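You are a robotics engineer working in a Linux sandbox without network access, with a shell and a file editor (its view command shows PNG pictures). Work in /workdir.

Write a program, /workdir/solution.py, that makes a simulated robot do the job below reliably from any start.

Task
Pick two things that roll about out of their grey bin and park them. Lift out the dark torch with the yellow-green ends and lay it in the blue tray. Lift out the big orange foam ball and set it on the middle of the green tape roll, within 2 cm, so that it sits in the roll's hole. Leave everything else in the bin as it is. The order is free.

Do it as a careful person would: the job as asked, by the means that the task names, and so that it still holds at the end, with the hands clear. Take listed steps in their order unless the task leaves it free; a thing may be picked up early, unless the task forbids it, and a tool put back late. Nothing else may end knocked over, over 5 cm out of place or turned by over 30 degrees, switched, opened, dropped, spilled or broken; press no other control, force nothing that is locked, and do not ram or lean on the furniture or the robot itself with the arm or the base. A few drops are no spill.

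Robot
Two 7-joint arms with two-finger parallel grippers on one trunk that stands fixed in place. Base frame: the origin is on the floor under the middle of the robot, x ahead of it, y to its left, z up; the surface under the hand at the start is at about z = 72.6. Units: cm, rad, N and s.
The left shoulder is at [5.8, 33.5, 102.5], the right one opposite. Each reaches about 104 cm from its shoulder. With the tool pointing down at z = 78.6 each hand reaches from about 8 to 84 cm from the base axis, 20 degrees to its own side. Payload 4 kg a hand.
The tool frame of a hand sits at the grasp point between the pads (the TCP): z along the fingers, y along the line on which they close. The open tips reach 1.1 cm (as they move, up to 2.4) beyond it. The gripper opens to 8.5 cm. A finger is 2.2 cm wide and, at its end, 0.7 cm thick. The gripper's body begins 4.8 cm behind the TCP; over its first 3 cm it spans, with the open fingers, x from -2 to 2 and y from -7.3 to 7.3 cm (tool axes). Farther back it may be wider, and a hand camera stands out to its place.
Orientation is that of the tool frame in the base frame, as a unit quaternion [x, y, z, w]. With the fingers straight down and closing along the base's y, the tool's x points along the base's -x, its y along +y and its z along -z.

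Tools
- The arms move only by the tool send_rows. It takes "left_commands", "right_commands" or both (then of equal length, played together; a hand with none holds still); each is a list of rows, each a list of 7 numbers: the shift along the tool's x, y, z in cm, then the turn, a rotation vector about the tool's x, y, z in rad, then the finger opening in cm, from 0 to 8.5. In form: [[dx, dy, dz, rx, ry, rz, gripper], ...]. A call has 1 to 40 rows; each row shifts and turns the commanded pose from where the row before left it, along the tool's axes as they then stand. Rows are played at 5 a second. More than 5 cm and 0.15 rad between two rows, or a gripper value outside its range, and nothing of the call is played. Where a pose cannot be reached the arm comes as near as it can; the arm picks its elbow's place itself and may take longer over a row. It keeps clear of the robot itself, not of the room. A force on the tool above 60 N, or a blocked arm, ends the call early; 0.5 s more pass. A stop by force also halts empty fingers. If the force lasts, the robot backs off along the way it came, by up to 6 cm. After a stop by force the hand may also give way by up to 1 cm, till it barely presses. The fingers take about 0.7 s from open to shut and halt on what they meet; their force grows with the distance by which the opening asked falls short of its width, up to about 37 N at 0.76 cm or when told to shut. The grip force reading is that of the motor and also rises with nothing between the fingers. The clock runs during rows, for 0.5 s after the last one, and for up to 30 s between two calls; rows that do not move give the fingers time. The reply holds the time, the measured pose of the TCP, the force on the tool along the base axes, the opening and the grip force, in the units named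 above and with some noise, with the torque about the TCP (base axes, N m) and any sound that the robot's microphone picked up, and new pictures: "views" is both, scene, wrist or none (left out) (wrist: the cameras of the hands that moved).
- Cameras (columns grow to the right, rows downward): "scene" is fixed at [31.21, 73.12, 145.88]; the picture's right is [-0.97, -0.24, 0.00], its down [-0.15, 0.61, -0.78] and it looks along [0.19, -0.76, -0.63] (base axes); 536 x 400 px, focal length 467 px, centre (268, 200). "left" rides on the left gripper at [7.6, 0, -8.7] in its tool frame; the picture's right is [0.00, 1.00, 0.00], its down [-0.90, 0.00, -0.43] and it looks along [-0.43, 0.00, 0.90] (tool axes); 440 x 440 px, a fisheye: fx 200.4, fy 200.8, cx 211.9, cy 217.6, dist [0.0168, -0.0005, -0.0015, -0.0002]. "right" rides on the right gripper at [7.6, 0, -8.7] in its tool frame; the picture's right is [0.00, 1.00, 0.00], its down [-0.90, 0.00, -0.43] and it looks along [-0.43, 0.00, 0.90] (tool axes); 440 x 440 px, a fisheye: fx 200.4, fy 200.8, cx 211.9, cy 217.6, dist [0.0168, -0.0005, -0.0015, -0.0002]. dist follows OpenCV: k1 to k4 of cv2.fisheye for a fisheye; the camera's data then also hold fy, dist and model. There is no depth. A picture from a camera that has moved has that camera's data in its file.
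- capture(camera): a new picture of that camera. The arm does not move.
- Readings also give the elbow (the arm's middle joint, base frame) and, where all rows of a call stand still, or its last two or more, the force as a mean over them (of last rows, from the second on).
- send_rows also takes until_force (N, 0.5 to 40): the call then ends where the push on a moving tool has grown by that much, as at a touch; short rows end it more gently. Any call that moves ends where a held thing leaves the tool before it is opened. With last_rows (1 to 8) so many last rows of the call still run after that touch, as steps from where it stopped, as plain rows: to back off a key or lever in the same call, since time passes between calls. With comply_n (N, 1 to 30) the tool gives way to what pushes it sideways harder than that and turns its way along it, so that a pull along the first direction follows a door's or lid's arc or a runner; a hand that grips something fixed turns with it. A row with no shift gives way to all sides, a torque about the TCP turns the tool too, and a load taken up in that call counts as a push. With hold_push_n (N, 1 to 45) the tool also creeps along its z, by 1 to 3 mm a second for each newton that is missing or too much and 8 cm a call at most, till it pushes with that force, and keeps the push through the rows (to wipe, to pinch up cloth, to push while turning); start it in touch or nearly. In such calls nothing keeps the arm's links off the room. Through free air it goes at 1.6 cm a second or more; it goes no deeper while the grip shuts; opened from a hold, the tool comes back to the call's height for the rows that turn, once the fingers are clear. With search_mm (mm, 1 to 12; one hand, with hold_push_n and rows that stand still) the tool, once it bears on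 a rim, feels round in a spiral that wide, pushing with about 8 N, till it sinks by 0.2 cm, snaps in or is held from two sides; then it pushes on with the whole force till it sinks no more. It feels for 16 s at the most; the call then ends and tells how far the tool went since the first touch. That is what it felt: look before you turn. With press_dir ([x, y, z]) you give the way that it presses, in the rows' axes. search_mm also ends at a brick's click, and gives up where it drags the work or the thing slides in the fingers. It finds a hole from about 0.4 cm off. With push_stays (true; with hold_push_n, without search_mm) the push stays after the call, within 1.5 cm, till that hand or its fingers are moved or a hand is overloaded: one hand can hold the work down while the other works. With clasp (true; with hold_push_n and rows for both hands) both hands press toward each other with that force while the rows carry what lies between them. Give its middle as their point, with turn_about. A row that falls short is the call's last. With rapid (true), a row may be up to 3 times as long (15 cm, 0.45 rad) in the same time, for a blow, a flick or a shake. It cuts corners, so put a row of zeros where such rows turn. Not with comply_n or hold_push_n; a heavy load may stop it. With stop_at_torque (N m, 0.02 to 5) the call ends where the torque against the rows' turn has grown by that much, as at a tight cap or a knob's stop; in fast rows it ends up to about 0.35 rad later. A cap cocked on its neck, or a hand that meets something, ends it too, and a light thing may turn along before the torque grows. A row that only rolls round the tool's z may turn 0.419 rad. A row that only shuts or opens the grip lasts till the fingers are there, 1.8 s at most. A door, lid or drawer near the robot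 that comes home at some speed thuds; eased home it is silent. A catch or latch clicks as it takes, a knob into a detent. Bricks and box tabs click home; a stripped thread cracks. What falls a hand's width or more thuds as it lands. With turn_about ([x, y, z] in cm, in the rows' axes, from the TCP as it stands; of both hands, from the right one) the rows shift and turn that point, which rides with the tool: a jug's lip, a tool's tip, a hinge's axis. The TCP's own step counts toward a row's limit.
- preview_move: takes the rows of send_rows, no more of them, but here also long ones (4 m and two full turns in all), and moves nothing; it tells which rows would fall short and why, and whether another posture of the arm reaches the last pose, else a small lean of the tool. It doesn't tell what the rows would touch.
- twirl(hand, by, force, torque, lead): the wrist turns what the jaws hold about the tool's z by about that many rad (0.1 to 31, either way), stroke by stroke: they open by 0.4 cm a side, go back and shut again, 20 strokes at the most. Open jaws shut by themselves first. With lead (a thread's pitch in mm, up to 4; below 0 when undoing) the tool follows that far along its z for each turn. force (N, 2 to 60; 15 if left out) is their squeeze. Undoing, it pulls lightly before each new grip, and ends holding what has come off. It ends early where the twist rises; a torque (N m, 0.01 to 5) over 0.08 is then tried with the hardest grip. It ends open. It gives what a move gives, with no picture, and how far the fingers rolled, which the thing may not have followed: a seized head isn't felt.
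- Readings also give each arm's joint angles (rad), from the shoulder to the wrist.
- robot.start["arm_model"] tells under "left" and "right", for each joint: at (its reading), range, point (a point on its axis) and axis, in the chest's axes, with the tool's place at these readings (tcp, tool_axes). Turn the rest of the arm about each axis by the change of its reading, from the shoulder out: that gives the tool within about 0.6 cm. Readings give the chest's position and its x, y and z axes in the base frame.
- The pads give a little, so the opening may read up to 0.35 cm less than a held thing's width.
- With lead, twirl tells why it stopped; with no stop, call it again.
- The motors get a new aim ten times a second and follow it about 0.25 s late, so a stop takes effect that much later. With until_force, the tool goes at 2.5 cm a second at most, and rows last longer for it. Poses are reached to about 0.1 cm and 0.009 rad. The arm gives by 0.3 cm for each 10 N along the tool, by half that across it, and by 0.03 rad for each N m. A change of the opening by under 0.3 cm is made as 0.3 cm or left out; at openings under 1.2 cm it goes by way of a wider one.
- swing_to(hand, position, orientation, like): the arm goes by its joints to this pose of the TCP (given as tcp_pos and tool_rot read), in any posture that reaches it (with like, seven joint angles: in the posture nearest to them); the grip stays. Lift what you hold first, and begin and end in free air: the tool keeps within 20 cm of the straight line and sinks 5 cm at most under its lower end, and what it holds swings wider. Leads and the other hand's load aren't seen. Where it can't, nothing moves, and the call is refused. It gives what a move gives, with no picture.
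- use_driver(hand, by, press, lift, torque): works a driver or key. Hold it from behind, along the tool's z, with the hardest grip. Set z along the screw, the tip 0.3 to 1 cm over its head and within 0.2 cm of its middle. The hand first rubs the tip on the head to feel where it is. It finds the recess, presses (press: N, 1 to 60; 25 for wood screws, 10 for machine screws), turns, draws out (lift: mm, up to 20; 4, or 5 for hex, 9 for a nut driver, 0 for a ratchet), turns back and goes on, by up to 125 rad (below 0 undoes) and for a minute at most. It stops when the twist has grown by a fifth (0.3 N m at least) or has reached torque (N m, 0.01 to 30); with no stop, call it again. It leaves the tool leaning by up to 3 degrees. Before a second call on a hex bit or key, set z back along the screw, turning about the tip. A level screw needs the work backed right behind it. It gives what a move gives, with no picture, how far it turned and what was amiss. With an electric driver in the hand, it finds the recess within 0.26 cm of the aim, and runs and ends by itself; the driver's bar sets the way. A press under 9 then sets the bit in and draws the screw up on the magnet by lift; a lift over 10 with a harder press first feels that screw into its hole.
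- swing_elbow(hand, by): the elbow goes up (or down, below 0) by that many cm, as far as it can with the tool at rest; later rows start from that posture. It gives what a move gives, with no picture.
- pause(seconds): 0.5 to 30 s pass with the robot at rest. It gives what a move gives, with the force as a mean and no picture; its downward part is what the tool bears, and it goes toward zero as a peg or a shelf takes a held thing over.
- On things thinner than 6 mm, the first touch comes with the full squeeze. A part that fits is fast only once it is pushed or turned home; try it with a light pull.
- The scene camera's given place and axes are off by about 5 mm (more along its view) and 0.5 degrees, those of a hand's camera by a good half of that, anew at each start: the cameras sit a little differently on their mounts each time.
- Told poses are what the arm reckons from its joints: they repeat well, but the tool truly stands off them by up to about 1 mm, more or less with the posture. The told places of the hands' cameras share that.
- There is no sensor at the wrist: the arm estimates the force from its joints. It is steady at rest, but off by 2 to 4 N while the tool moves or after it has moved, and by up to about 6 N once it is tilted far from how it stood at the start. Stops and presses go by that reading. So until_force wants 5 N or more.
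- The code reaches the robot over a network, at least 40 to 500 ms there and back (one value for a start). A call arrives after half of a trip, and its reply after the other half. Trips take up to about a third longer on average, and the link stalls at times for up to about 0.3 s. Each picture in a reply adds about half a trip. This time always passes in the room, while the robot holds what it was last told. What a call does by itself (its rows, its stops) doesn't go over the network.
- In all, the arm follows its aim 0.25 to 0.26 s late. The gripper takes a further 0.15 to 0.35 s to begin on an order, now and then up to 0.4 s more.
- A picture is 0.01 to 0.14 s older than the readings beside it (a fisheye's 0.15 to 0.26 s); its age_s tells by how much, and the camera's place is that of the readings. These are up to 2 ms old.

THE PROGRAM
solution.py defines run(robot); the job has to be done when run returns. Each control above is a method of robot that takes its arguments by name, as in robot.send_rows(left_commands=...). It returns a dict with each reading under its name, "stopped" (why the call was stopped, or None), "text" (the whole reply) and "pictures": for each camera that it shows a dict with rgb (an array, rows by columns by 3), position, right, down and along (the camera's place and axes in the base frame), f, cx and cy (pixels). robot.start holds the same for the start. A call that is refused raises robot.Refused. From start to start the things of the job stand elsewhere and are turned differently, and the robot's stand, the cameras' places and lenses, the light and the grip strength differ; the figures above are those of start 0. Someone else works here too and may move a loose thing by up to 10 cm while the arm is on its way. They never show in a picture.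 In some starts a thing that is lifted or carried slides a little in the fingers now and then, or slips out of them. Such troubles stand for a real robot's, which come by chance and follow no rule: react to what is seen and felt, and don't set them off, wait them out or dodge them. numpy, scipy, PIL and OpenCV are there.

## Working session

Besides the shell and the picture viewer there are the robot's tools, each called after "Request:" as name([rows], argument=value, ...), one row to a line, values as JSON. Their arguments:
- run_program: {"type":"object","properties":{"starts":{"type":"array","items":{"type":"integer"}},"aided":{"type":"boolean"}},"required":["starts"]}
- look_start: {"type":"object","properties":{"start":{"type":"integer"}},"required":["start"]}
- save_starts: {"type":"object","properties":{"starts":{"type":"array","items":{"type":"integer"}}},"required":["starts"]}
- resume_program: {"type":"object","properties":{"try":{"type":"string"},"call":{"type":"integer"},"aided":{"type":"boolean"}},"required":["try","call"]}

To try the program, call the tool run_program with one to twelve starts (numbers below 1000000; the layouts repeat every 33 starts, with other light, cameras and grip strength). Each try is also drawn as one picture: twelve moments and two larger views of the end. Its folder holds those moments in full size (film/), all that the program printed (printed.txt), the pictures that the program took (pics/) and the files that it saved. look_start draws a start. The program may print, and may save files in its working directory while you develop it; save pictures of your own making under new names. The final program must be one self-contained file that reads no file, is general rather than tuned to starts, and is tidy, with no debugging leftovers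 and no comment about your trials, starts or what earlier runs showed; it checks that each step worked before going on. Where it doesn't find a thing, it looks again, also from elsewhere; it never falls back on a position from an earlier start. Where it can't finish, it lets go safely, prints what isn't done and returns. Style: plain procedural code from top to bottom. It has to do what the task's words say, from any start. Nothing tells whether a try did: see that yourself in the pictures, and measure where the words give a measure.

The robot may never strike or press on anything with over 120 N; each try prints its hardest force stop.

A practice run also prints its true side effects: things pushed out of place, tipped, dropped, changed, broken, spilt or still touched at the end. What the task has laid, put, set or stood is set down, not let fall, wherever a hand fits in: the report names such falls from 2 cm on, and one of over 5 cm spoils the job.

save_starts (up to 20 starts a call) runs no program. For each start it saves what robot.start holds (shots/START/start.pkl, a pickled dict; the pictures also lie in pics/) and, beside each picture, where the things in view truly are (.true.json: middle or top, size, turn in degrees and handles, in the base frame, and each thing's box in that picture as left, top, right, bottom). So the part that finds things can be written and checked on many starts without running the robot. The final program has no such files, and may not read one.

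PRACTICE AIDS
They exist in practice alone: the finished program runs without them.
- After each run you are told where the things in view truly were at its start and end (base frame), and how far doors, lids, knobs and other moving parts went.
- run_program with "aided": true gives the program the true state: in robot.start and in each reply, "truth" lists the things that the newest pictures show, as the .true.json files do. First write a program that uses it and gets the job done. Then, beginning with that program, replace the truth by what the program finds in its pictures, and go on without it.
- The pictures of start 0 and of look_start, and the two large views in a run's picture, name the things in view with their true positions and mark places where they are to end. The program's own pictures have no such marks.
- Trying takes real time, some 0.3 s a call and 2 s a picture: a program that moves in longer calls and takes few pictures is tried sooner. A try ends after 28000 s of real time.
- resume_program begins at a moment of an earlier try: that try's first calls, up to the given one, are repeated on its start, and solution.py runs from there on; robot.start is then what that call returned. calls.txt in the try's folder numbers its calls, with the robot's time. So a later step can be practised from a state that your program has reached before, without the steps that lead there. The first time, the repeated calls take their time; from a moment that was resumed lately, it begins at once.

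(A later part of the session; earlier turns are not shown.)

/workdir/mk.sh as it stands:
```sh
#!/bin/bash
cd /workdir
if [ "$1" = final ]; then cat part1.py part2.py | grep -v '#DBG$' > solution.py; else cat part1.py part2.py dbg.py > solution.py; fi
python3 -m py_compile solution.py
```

```bash
cd /workdir && cat part2.py && cat dbg.py
```

```text
def wrist_reach(job, hand, pose):
    """Distance from the shoulder to the wrist at one hand pose, or at many."""
    return np.linalg.norm(pose[..., :3] - WRIST_BACK * tool_axes(pose)[..., 2] - job.shoulder[hand], axis=-1)


def backed_off(pose, distance):
    """Hand poses drawn back along the fingers."""
    shift = tool_axes(pose)[..., 2] * np.asarray(distance)[..., None]
    return np.concatenate([pose[..., :3] - shift, pose[..., 3:]], -1)


def gate(pose):
    """Hand poses drawn back along the fingers up to the safe height."""
    return backed_off(pose, np.maximum(SAFE_Z - pose[..., 2], 0) / -tool_axes(pose)[..., 2, 2])


def upright_at(job, hand, position):
    """A hand pose at a position that leans no more than the arm's reach demands."""
    heading = bearing(job, hand, position)
    for lean in np.arange(0, 0.95, 0.05):
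        pose = np.array([*position, lean * np.sin(heading), -lean * np.cos(heading), heading / 2])
        if wrist_reach(job, hand, pose) < 68:
            break
    return pose


def rows_along(start, poses, opening, pace, turn_pace=0.13):
    """Rows that take a hand from start through some poses, easing in and out of each leg."""
    rows = []
    for end in poses:
        change = end - start
        span = max(np.linalg.norm(change[:3]) / pace, (np.linalg.norm(change[3:5]) + abs(change[5])) / turn_pace)
        count = int(np.ceil(span)) + (2 if span > 1 else 1)
        speeds = np.minimum(3, np.minimum(np.arange(1, count + 1), np.arange(count, 0, -1)))
        stations = start + np.append(0, np.cumsum(speeds))[:, None] / speeds.sum() * change
        axes = tool_axes(stations)
        for i in range(count):
            shift = axes[i].T @ (stations[i + 1, :3] - stations[i, :3])
            turn = Rotation.from_matrix(axes[i].T @ axes[i + 1]).as_rotvec()
            rows.append([*shift.tolist(), *turn.tolist(), opening])
        start = end
    return rows


def send(job, hand, rows, **options):
    """Play rows; False if the robot stopped them or refused them."""
    for first in range(0, len(rows), 40):
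        try:
            job.reading = job.robot.send_rows(**{hand + "_commands": rows[first:first + 40]}, **options)
        except job.robot.Refused as refusal:
            print(f"{hand} hand: move refused: {refusal}")
            return False
        dbg_reading(job, hand)  #DBG
        if job.reading["stopped"]:
            return False
    return True


def move(job, hand, poses, pace=3.5, **options):
    """Take a hand through some poses; True if it got to the last."""
    rows = rows_along(hand_pose(job, hand), poses, job.opening[hand], pace)
    played = send(job, hand, rows + [[0.0] * 6 + [job.opening[hand]]], **options)
    miss = hand_pose(job, hand) - poses[-1]
    dbg("   move", hand, "to", poses[-1], "miss", miss) if np.abs(miss[:3]).max() > 0.15 else 0  #DBG
    return played and np.linalg.norm(miss[:3]) < 0.6 and np.linalg.norm(miss[3:]) < 0.05


def can_follow(job, hand, poses):
    """Ask the robot whether a hand can go through some poses."""
    rows = rows_along(hand_pose(job, hand), poses, job.opening[hand], 8.0, 0.3)
    try:
        text = job.robot.preview_move(**{hand + "_commands": rows[:40]})["text"]
    except job.robot.Refused:
        return False
    dbg("   preview", text) if "short" in text else 0  #DBG
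    return "fall short" not in text


def set_fingers(job, hand, *openings):
    job.opening[hand] = float(openings[-1])
    send(job, hand, [[0.0] * 6 + [float(opening)] for opening in (*openings, openings[-1])])


def way_to(job, hand, pose):
    """Poses from where a hand is to a pose in free air: first back along the fingers, if it is low."""
    here = hand_pose(job, hand)
    return [pose] if here[2] > SAFE_Z - 1 else [gate(here), pose]


def travel(job, hand, pose):
    """Go to a pose in free air, by the joints if the straight way is out of the arm's range."""
    way = way_to(job, hand, pose)
    if can_follow(job, hand, way):
        return move(job, hand, way, 3.0 if job.load else 4.0)
    if len(way) > 1:
        move(job, hand, way[:1], 3.0)
    if hand_pose(job, hand)[2] < SAFE_Z - 3:
        return False
    raised = [hand_pose(job, hand) + [0, 0, 4, 0, 0, 0], pose + [0, 0, 4, 0, 0, 0]]
    move(job, hand, raised[:1])
    try:
        job.reading = job.robot.swing_to(hand=hand, position=raised[1][:3].tolist(),
                                         orientation=Rotation.from_matrix(tool_axes(pose)).as_quat().tolist())
    except job.robot.Refused as refusal:
        dbg("swing refused", refusal)  #DBG
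        return False
    dbg("swung", job.reading["stopped"], hand_pose(job, hand), pose)  #DBG
    here = hand_pose(job, hand)
    return move(job, hand, [np.append(pose[:5], here[5] + wrap(pose[5] - here[5]))])


def park(job, hand):
    """Put a hand out to its own side, clear of the work."""
    pose = upright_at(job, hand, np.array([38.0, 55.0 * SIDE[hand], 102.0]))
    if np.linalg.norm(hand_pose(job, hand) - pose) > 1.0:
        travel(job, hand, pose)


# ---------------------------------------------------------------- looking

def look(job, camera):
    """A new view. What the camera's hand holds is measured in it, and then counts as hiding what lies behind."""
    picture = job.robot.capture(camera=camera)
    view = make_view(job, camera, picture["pictures"][camera])
    dbg_look(job, camera, picture)  #DBG
    if job.load and camera == job.load.hand:
        measure_load(job, view)
        view = hiding(view, job.load.kind, load_pose(job))
    if camera in HANDS:
        job.views = job.views[-1:] + [view]
    return view


def notice(job, view, kind, least_shown=0.3):
    """Look for a thing in a view and remember where it is."""
    pose = detect(job, [view], kind, least_shown)
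    dbg_notice(job, kind, pose, view)  #DBG
    if pose is not None:
        job.seen[kind] = pose
    return pose is not None


def look_at(job, hand, spot, height=103.0):
    """A view from over a spot on the table, or from as near to it as this hand comes."""
    across = SIDE[hand] * np.clip(SIDE[hand] * spot[1], -25, 55)
    position = np.array([np.clip(spot[0] - 8, 30, 74), across, height])
    travel(job, hand, upright_at(job, hand, position))
    return look(job, hand)


def find(job, hand, kind):
    """Look for a thing where it was last seen, then with the other cameras, then all over the table."""
    if kind in job.seen and notice(job, look_at(job, hand, job.seen[kind]), kind):
        return True
    for camera in ("scene", *HANDS):
        if notice(job, look(job, camera), kind) and notice(job, look_at(job, hand, job.seen[kind]), kind):
            return True
    rows = (35, 50) if kind in ("tray", "roll") else (35, 58, 82)
    spots = np.array([[x, y * SIDE[hand]] for x in rows for y in (-25, 0, 25, 50)], float)
    origin = job.seen.get(kind, hand_pose(job, hand))[:2]
    for spot in spots[np.argsort(np.linalg.norm(spots - origin, axis=1))]:
        if job.load and not is_held(job):
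            break
        if notice(job, look_at(job, hand, spot, 99.0), kind):
            return True
    return False


def find_bin(job, views):
    """Place the bin from some views."""
    pose = detect(job, views, "bin", 0.2)
    dbg("   bin", pose, getattr(job, "debug", 0))  #DBG
    if pose is not None:
        job.seen["bin"] = pose
    return pose is not None


# ---------------------------------------------------------------- the thing in the hand

def note_load(job, pose):
    """Keep the pose of the held thing in the tool frame; the pads centre it between them."""
    hand = hand_pose(job, job.load.hand)
    job.load.centre = (pose[:3] - hand[:3]) @ tool_axes(hand) * [1, 0, 1]
    job.load.axis = unit(torch_axis(pose) @ tool_axes(hand) * [1, 0, 1])


def load_pose(job):
    hand = hand_pose(job, job.load.hand)
    axis = tool_axes(hand) @ job.load.axis
    return np.array([*(hand[:3] + tool_axes(hand) @ job.load.centre), np.arctan2(axis[1], axis[0]), np.arcsin(axis[2])])


def load_spheres(job):
    """The held thing in the tool frame."""
    if job.load.kind == "ball":
        return np.array([[*job.load.centre, BALL_R]])
    return np.column_stack([job.load.centre + TORCH_BODY[:, :1] * job.load.axis, TORCH_BODY[:, 1]])


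def measure_load(job, view):
    """See how the load now lies in the fingers."""
    hand, expected = job.load.hand, load_pose(job)
    half_width = min(job.reading[hand + "_width"] / 2 + 0.05, BALL_R)
    squashed = dict(view, **{"ball axes": tool_axes(hand_pose(job, hand)) * [BALL_R, half_width, BALL_R]})
    pose, shown, support = fit_outline(job, [squashed], job.load.kind, expected, HELD)
    dbg("   in hand", pose - expected, round(shown, 2), round(support, 2), "pose", pose, dbg_truth(job, job.load.kind))  #DBG
    if shown > 0.2 and support > 0.6 and np.linalg.norm(pose[:3] - expected[:3]) < 5.0:
        note_load(job, pose)


def is_held(job):
    """Whether the load keeps the fingers apart."""
    hand = job.load.hand
    return 2.8 < job.reading[hand + "_width"] < 5.8 and job.reading[hand + "_finger_force"] > 3.0


# ---------------------------------------------------------------- choosing a hand pose

def grid_of(*axes):
    return np.stack(np.meshgrid(*axes, indexing="ij"), -1).reshape(-1, len(axes))


def bin_gap(job, spheres, from_inside):
    """Gaps between spheres and the bin, for a hand that works inside it or beside it."""
    sign = -1 if from_inside else 1
    points = spheres[..., :3]
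    beside_wall = sign * wall_distance(points, job.seen["bin"], BIN)
    beside_rim = sign * (np.abs(flat_offset(points, job.seen["bin"])) - BIN.rim).max(-1)
    over_rim = np.hypot(np.maximum(beside_rim, 0), points[..., 2] - BIN.top)
    return np.where(points[..., 2] > BIN.top, over_rim, beside_wall) - spheres[..., 3]


def tray_gap(job, spheres):
    beside = wall_distance(spheres[..., :3], job.seen["tray"], TRAY)
    return np.hypot(beside, np.maximum(spheres[..., 2] - TRAY.top, 0)) - spheres[..., 3]


def roll_gap(job, spheres):
    beside = np.linalg.norm(spheres[..., :2] - job.seen["roll"][:2], axis=-1) - ROLL_R
    return np.hypot(np.maximum(beside, 0), np.maximum(spheres[..., 2] - ROLL_TOP, 0)) - spheres[..., 3]


def clutter_view(job, view, kind):
    """A view with a mask of the loose things other than the one in question: what is coloured, white or black."""
    value = view["value"]
    around = cv2.medianBlur(np.clip(value * 160, 0, 255).astype(np.uint8), 51) / 160
    mask = ((view["saturation"] > 0.26) & (value > 0.2)) | (value > 1.3 * around + 0.05) | (value < 0.55 * around)
    own = silhouette(view, thing_spheres(kind, job.seen[kind]), 0.6) if kind in GOAL else \
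        cv2.dilate(view["masks"][kind].astype(np.uint8), np.ones((9, 9)))
    mask &= (own | cv2.dilate(view["hidden"], np.ones((7, 7)))) == 0
    return dict(view, masks={"clutter": cv2.morphologyEx(mask.astype(np.uint8), cv2.MORPH_OPEN, np.ones((3, 3)))})


def clutter_risk(job, spheres, floor, kind):
    """How deep spheres go into the room that loose things may fill, judged from the last two views."""
    lowness = np.clip(1 - (spheres[..., 2] - spheres[..., 3] - floor) / CLUTTER_HEIGHT, 0, 1)
    low = spheres[lowness > 0]
    gap = np.full(len(low), -np.inf)
    for view in job.views:
        pixels, clear = in_sight(job, view, low[:, :3], kind)
        cm_per_pixel = np.linalg.norm(low[:, :3] - view["position"], axis=1) / view["f"]
        apart = sample(edge_distance(clutter_view(job, view, kind), "clutter"), pixels) * cm_per_pixel - low[:, 3]
        gap = np.where(clear, np.maximum(gap, apart), gap)
    risk = np.zeros(lowness.shape)
    risk[lowness > 0] = np.where(np.isfinite(gap), np.clip(0.8 - gap, 0, 2.5), 0)
    return (risk * lowness).max(-1)


def shortfall(gap, least, ample):
    """Cost of a gap: none if it is ample, one at the least that will do, and ruled out below that."""
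    return np.where(gap < least, np.inf, (np.maximum(ample - gap, 0) / (ample - least)) ** 2)


def rate_poses(job, hand, poses, costs, kind, opening):
    """Add to the costs of hand poses at a thing for strain on the arm and for want of room round the hand."""
    twist = np.abs(poses[:, 5] - bearing(job, hand, poses))
    reach = np.array([wrist_reach(job, hand, poses), wrist_reach(job, hand, gate(poses))])
    costs = (costs + 1.5 * np.linalg.norm(poses[:, 3:5], axis=1) ** 2 + 0.15 * twist ** 2 + shortfall(2.4 - twist, 0, 0.3)
             + shortfall(71.5 - reach.max(0), 0, 4) + shortfall(reach.min(0) - 26, 0, 5))
    if job.aim is not None:
        costs += 0.4 * np.tanh(4 * np.linalg.norm(poses[:, 3:] - job.aim[3:], axis=1))

    target, gripped = job.seen[kind], GRIPPED[job.load.kind if job.load else kind]
    floor, inside = ground(job, target), wall_distance(target[:3], job.seen["bin"], BIN) < 0
    tips = np.vstack([finger_spheres(width)[:4] for width in (gripped, (gripped + opening) / 2, opening)])
    body = np.vstack([tips, hand_spheres(opening)])

    def room_costs(placed):
        costs = shortfall((placed[..., 2] - placed[..., 3]).min(1) - floor, 0.2, 1.0)
        costs += shortfall(bin_gap(job, placed, inside).min(1), 0.2, 1.0)
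        for obstacle, gap in (("tray", tray_gap), ("roll", roll_gap)):
            if obstacle in job.seen and not inside:
                costs += shortfall(gap(job, placed).min(1), 0.2, 1.2)
        return costs

    costs += room_costs(to_base(poses, tips))
    keep = np.argsort(costs)[:np.clip(np.isfinite(costs).sum(), 1, 5000)]
    poses, placed = poses[keep], to_base(poses[keep], body)
    costs = costs[keep] + room_costs(placed[:, len(tips):]) + 2.5 * clutter_risk(job, placed, floor, kind)
    if kind == "torch":
        torch, palm = thing_spheres(kind, target), placed[:, body[:, 2] < -4.5, None]
        apart = np.linalg.norm(palm[..., :3] - torch[:, :3], axis=-1) - palm[..., 3] - torch[:, 3]
        costs += shortfall(apart.min((1, 2)), 0.4, 1.2)
    if job.load:
        placed = np.concatenate([placed, to_base(poses, load_spheres(job))], 1)
    backward = np.append(-tool_axes(poses)[:, :, 2], np.zeros((len(poses), 1)), 1)[:, None]
    gaps = np.min([bin_gap(job, placed + back * backward, inside).min(1) for back in (2, 4, 6.5, 9.5, 13)], 0)
    return poses, costs + 2 * shortfall(gaps, 0.5, 2.5 if inside else 3.5)


def best_pose(job, hand, poses, costs, kind, openings):
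    """The cheapest of some hand poses at a thing that the arm reaches along the fingers, or None.

    A narrower opening is tried where a wider one leaves little room; the one chosen is kept in job.room.
    """
    choices = []
    for extra, opening in enumerate(openings):
        rated, ratings = rate_poses(job, hand, poses, costs + extra, kind, opening)
        choices += [(cost, opening, pose) for cost, pose in zip(ratings, rated) if np.isfinite(cost)]
        if ratings.min(initial=np.inf) < 2.5:
            break
    choices.sort(key=lambda choice: choice[0])
    for _ in range(8):
        if choices:
            cost, job.room, pose = choices[0]
            dbg("   plan", kind, pose, "cost %.2f opening %.1f reach %.1f" % (cost, job.room, wrist_reach(job, hand, pose)))  #DBG
            if can_follow(job, hand, way_to(job, hand, gate(pose)) + [pose]):
                return pose
            choices = [choice for choice in choices if np.linalg.norm(choice[2][3:] - pose[3:]) > 0.22]
    return None


def attitudes(job, hand, point):
    """Leans and yaws for a hand at a round thing."""
    leans = grid_of(np.arange(-0.96, 1, 0.08), np.arange(-0.96, 1, 0.08))
    leans = leans[np.linalg.norm(leans, axis=1) < 0.97]
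    yaws = bearing(job, hand, point) + np.arange(-2.25, 2.3, 0.25)
    return np.array([[0, 0, 0, *lean, yaw] for lean in leans for yaw in yaws])


def plan_grasp(job, hand, kind):
    """The hand pose at which to shut the fingers on the ball or on the torch's barrel, behind its button."""
    target = job.seen[kind]
    if kind == "ball":
        centred = attitudes(job, hand, target) + [*target[:3], 0, 0, 0]
        back = np.repeat([0.2, 0.7, 1.2], len(centred))
        poses, costs = backed_off(np.tile(centred, (3, 1)), back), back ** 2
    else:
        end, roll, pitch, back = grid_of([0, np.pi], np.arange(-0.77, 0.78, 0.07), np.arange(-0.8, 0.81, 0.1),
                                         [0.6, 0.9, 1.2, 1.6]).T
        turns = Rotation.from_euler("XYZ", np.column_stack([roll, pitch, end]))
        axes = (Rotation.from_euler("ZY", [target[3], -target[4]]) * turns).as_matrix() * [1, -1, -1]
        positions = target[:3] - 0.6 * torch_axis(target) - back[:, None] * axes[..., 2]
        poses, costs = pose_from(positions, axes, bearing(job, hand, target)), pitch ** 2 + 2 * (back - 0.6) ** 2
    return best_pose(job, hand, poses, costs, kind, OPENINGS[kind])


def plan_release(job, hand, goal):
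    """The hand pose at which the load rests on the roll's hole or on the tray's floor."""
    target = job.seen[goal]
    if goal == "roll":
        poses = attitudes(job, hand, target)
        poses[:, :3] = [*target[:2], SEAT_Z] - tool_axes(poses) @ job.load.centre
        return best_pose(job, hand, poses, np.zeros(len(poses)), goal, OPENINGS["ball"])
    shifts = [-2.0, 0.0, 2.0]
    yaw, roll, x, y = grid_of(target[3] + np.arange(0, 2 * np.pi, np.pi / 18), np.arange(-0.6, 0.61, 0.15), shifts, shifts).T
    sideways = np.array([0, -np.sign(job.load.axis[0]), 0])
    torch_in_tool = np.column_stack([job.load.axis, sideways, np.cross(job.load.axis, sideways)])
    lying = Rotation.from_euler("ZYX", np.column_stack([yaw, np.full_like(yaw, -TORCH_PITCH), roll])).as_matrix()
    axes = lying @ torch_in_tool.T
    middles = np.column_stack([target[0] + x, target[1] + y, np.full_like(x, TRAY.low + TORCH_RISE)])
    poses = pose_from(middles - axes @ job.load.centre, axes, bearing(job, hand, target))
    torch = to_base(poses, load_spheres(job))
    room = (-wall_distance(torch[..., :3], target, TRAY) - torch[..., 3]).min(1)
    costs = shortfall(room, 0.7, 3.2) + 0.06 * (x ** 2 + y ** 2) + 0.6 * np.sin(yaw - target[3]) ** 2
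    return best_pose(job, hand, poses, costs, goal, OPENINGS["torch"])


# ---------------------------------------------------------------- picking up and setting down

def has_moved(kind, before, after, limit):
    turn = 0.0 if kind in ("ball", "roll") else abs(np.sin(after[3] - before[3]))
    return np.linalg.norm(after[:3] - before[:3]) > limit or turn > 0.12 * limit


def close_in(job, hand, kind, plan):
    """Bring a hand to just short of its planned pose at a thing, watching the thing and the load on the way.

    Returns the pose that is left to go to, or None.
    """
    job.aim, hard_to_see = None, False
    for _ in range(10):
        pose = job.aim = plan(job, hand, kind)
        if pose is None:
            return None
        if not job.load and job.opening[hand] != job.room:
            set_fingers(job, hand, job.room)
        before, grip = job.seen[kind], load_spheres(job) if job.load else np.zeros((1, 4))
        miss = hand_pose(job, hand) - gate(pose)
        at_gate = np.linalg.norm(miss[:3]) < 3.0 and np.linalg.norm(miss[3:]) < 0.2
        if at_gate:
            arrived = move(job, hand, [gate(pose), backed_off(pose, STAND_OFF[kind])], 2.0, until_force=12)
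        else:
            arrived = travel(job, hand, gate(pose))
        if job.load and not is_held(job):
            return None
        if not notice(job, look(job, hand), kind, 0.15) and not hard_to_see:
            if not find(job, hand, kind):
                return None
            hard_to_see = not has_moved(kind, before, job.seen[kind], 1.0)
            continue
        slide = (load_spheres(job) if job.load else grip)[:, :3] - grip[:, :3]
        if at_gate and arrived and not has_moved(kind, before, job.seen[kind], 1.5) and np.abs(slide).max() < 0.8:
            return pose + [*(job.seen[kind][:3] - before[:3] - tool_axes(pose) @ slide.mean(0)), 0, 0, 0]
    return None


def pick(job, hand, kind):
    """Grasp a thing and lift it to the safe height; True if it is then in the hand."""
    pose = close_in(job, hand, kind, plan_grasp)
    if pose is None:
        job.failed[hand] += 1
        return False
    expected = job.seen[kind]
    move(job, hand, [backed_off(pose, STAND_OFF[kind]), pose], 1.0, until_force=10)
    if np.linalg.norm(hand_pose(job, hand)[:3] - pose[:3]) > 0.6:
        print(f"The hand met something on its way down to the {kind}.")
        return False
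    if notice(job, look(job, hand), kind, 0.15) and has_moved(kind, expected, job.seen[kind], 1.3):
        print(f"The {kind} is no longer between the fingers.")
        return False
    set_fingers(job, hand, *np.linspace(job.room, SHUT[kind], 5)[1:])
    job.load = SimpleNamespace(hand=hand, kind=kind, taken_at=pose, room=job.room)
    note_load(job, job.seen[kind])
    inside = wall_distance(expected[:3], job.seen["bin"], BIN) < 0
    clear = pose + [0, 0, 4.5, 0, 0, 0] if inside else backed_off(pose, 4.5)
    for way, pace in (([clear], 1.0), ([gate(pose)], 2.5)):
        if is_held(job):
            look(job, hand)
            move(job, hand, way, pace)
    if is_held(job):
        look(job, hand)
    return is_held(job)


def lower(job, hand, pose, overshoot):
    """Lower the load slowly to a hand pose, and on by the overshoot unless it touches first."""
    way = [backed_off(pose, 4.0), backed_off(pose, 0.8), pose - [0, 0, overshoot, 0, 0, 0]]
    move(job, hand, way, 0.4, until_force=6)


def set_down(job, hand, kind):
    """Carry the load to its goal, lower it and let go; True if that was done."""
    goal = GOAL[kind]
    for _ in range(4):
        pose = close_in(job, hand, goal, plan_release)
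        if pose is None:
            job.failed[hand] += is_held(job)
            return False
        expected = job.seen[goal]
        lower(job, hand, pose, 0.8 if kind == "torch" else 0.15)
        dbg("   touch at", hand_pose(job, hand)[2] - pose[2])  #DBG
        if not is_held(job):
            return False
        if not (notice(job, look(job, hand), goal, 0.15) and has_moved(goal, expected, job.seen[goal], 1.5)):
            job.seen[goal] = expected
        if is_at_goal(job, kind, load_pose(job), 0.9):
            release(job, hand)
            return True
        move(job, hand, [gate(hand_pose(job, hand))], 2.0)
    return False


def release(job, hand):
    """Open the fingers slowly and draw the hand back."""
    kind, width = job.load.kind, job.reading[hand + "_width"]
    job.seen[kind], job.load = load_pose(job), None
    set_fingers(job, hand, *np.linspace(min(width + 0.3, job.room), job.room, 4))
    here = hand_pose(job, hand)
    move(job, hand, [backed_off(here, 5.0)], 1.2)
    move(job, hand, [gate(here)])


def free_hand(job, hand):
    """Put a load that cannot be parked back where it was taken, and forget one that has slipped out."""
    if is_held(job):
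        pose, job.room = job.load.taken_at, job.load.room
        travel(job, hand, gate(pose))
        move(job, hand, [backed_off(pose, 4.5)], 2.0, until_force=8)
        lower(job, hand, pose, 0.2)
    if is_held(job):
        release(job, hand)
        return
    print(f"The {job.load.kind} is not in the fingers.")
    job.seen[job.load.kind], job.load = load_pose(job), None
    move(job, hand, [gate(hand_pose(job, hand))])


def is_at_goal(job, kind, pose, leeway):
    """Whether a pose of the ball is on the roll's hole, or one of the torch on the tray's floor."""
    target = job.seen[GOAL[kind]]
    if kind == "ball":
        return np.linalg.norm(pose[:2] - target[:2]) < leeway and pose[2] < SEAT_Z + leeway
    inside = wall_distance(thing_spheres(kind, pose)[:, :3], target, TRAY) < -1.0
    return inside.all() and pose[2] < TRAY.low + TORCH_RISE + leeway


def shows_roll_wall(job, view):
    """Whether the roll's green wall shows where the roll was last seen, as it does beside a seated ball."""
    roll = job.seen["roll"]
    eye = view["position"] - roll[:3]
    turn = np.arctan2(eye[1], eye[0]) + np.linspace(-0.8, 0.8, 15)
    wall = roll[:3] + np.column_stack([ROLL_R * np.cos(turn), ROLL_R * np.sin(turn), np.full(15, -1.0)])
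    pixels, clear = in_sight(job, view, wall, "roll")
    green = (view["hue"] > 75) & (view["hue"] < 180) & (view["saturation"] > 0.17)
    return (clear & (sample(green.astype(np.uint8), pixels) > 0.5)).sum() >= max(4, clear.sum() / 2)


def is_parked(job, hand, kind):
    """Look whether a thing rests at its goal. A goal that does not show is forgotten, to be searched for anew."""
    goal = GOAL[kind]
    for ahead, aside in ((4, 18), (4, -18), (-12, 12)) if kind == "ball" else ((2, 0), (4, 14), (4, -14)):
        view = look_at(job, hand, job.seen[goal][:2] + [ahead, aside * SIDE[hand]], SAFE_Z + 1)
        if notice(job, view, kind):
            view = hiding(view, kind, job.seen[kind])
            if goal == "roll" and shows_roll_wall(job, view) or notice(job, view, goal):
                return is_at_goal(job, kind, job.seen[kind], 1.3)
    del job.seen[goal]
    return False


def choose_hand(job, kind):
    """The hand nearest to a thing and its goal, unless it has failed to reach them; the other one makes way."""
    places = [job.seen.get(name, job.seen["bin"])[:3] for name in (kind, GOAL[kind])]
    hand, other = sorted(HANDS, key=lambda hand: np.linalg.norm(job.shoulder[hand] - places, axis=1).sum()
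                         + 100 * (job.failed[hand] // 2))
    park(job, other)
    return hand


def do_step(job, kind):
    """Move one thing to its goal, starting afresh from wherever it lies if something goes wrong."""
    job.failed, missing = {hand: 0 for hand in HANDS}, 0
    for _ in range(8):
        hand = choose_hand(job, kind)
        if not ((GOAL[kind] in job.seen or find(job, hand, GOAL[kind])) and find(job, hand, kind)):
            job.failed[hand] += 2
            missing += 1
            if missing == 2:
                print(f"The {kind} or its {GOAL[kind]} is nowhere to be seen.")
                return False
            continue
        find_bin(job, job.first_views + job.views[-1:])
        if is_at_goal(job, kind, job.seen[kind], 1.3) or pick(job, hand, kind) and set_down(job, hand, kind):
            if is_parked(job, hand, kind):
                return True
        dbg("attempt failed")  #DBG
        if job.load:
            free_hand(job, hand)
    return False


def survey(job):
    """Set up the cameras and place the bin and the things from the first pictures; False if there is no bin."""
    pictures = job.reading["pictures"]
    job.white = {camera: table_colour(picture) for camera, picture in pictures.items()}
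    job.mount = {hand: mount_error(job, hand, pictures[hand]) for hand in HANDS}
    views = {camera: make_view(job, camera, picture) for camera, picture in pictures.items()}
    job.first_views = [views[hand] for hand in HANDS]
    dbg_look(job, None, job.reading)  #DBG
    if not find_bin(job, job.first_views):
        job.first_views = [look_at(job, hand, np.array([65.0, 22.0 * SIDE[hand]]), 110.0) for hand in HANDS]
        if not find_bin(job, job.first_views):
            return False
    for kind, cameras in (("tray", HANDS), ("torch", HANDS), ("roll", HANDS[::-1]), ("ball", HANDS[::-1])):
        any(notice(job, views[camera], kind) for camera in (*cameras, "scene"))
    return True


def run(robot):
    job = SimpleNamespace(robot=robot, reading=robot.start, seen={}, views=[], load=None, aim=None)
    job.shoulder = {hand: np.array(robot.start["chest position"]) + [6.0, 33.0 * SIDE[hand], 0.0] for hand in HANDS}
    job.opening = {hand: 8.5 for hand in HANDS}
    if not survey(job):
        print("Not done: the grey bin was not found, so neither the torch nor the ball was moved.")
        return

    done = {kind: do_step(job, kind) for kind in GOAL}
    if done["torch"] and not is_parked(job, choose_hand(job, "torch"), "torch"):
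        done["torch"] = do_step(job, "torch")

    for hand in HANDS:
        park(job, hand)
    for kind, goal in GOAL.items():
        print(f"Done: the {kind} rests at the {goal}." if done[kind] else f"Not done: the {kind} is not at the {goal}.")


import pickle
np.set_printoptions(precision=2, suppress=True, linewidth=200)
NAMES = {"ball": "big foam ball", "torch": "torch", "roll": "insulating tape", "tray": "sorting tray"}
def dbg(*a):
    with open("log.txt", "a") as f:
        print(*a, file=f)
def dbg_reading(job, hand):
    r = job.reading
    extra = [l for l in r["text"].split("\n") if not l.startswith(("left_", "right_", "t:", "chest")) and "joints allow" not in l]
    dbg("t%.0f" % r["t"], hand[0], hand_pose(job, hand), "F", r[hand + "_force"], "w", r[hand + "_width"], r[hand + "_finger_force"], *extra)
def dbg_look(job, camera, reply):
    job.count = getattr(job, "count", -1) + 1
    job.truth = {t["name"]: t for t in reply.get("truth", [])}
    keep = {k: v for k, v in vars(job).items() if k in ("seen", "white", "mount", "shoulder", "load", "opening", "truth")}
    keep["reading"] = {k: v for k, v in job.reading.items() if k not in ("pictures", "truth")}
    pickle.dump((keep, camera, reply["pictures"]), open("look%03d.pkl" % job.count, "wb"))
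def dbg_truth(job, kind):
    t = job.truth.get(NAMES[kind])
    return "truth %s %s" % (t["centre"], t["yaw"]) if t else ""
def dbg_notice(job, kind, pose, view):
    dbg("   #%d" % job.count, view["camera"], kind, pose, job.debug if pose is not None else "", dbg_truth(job, kind))
```

```bash
cd /workdir && ./mk.sh
```

```text
(no output)
```

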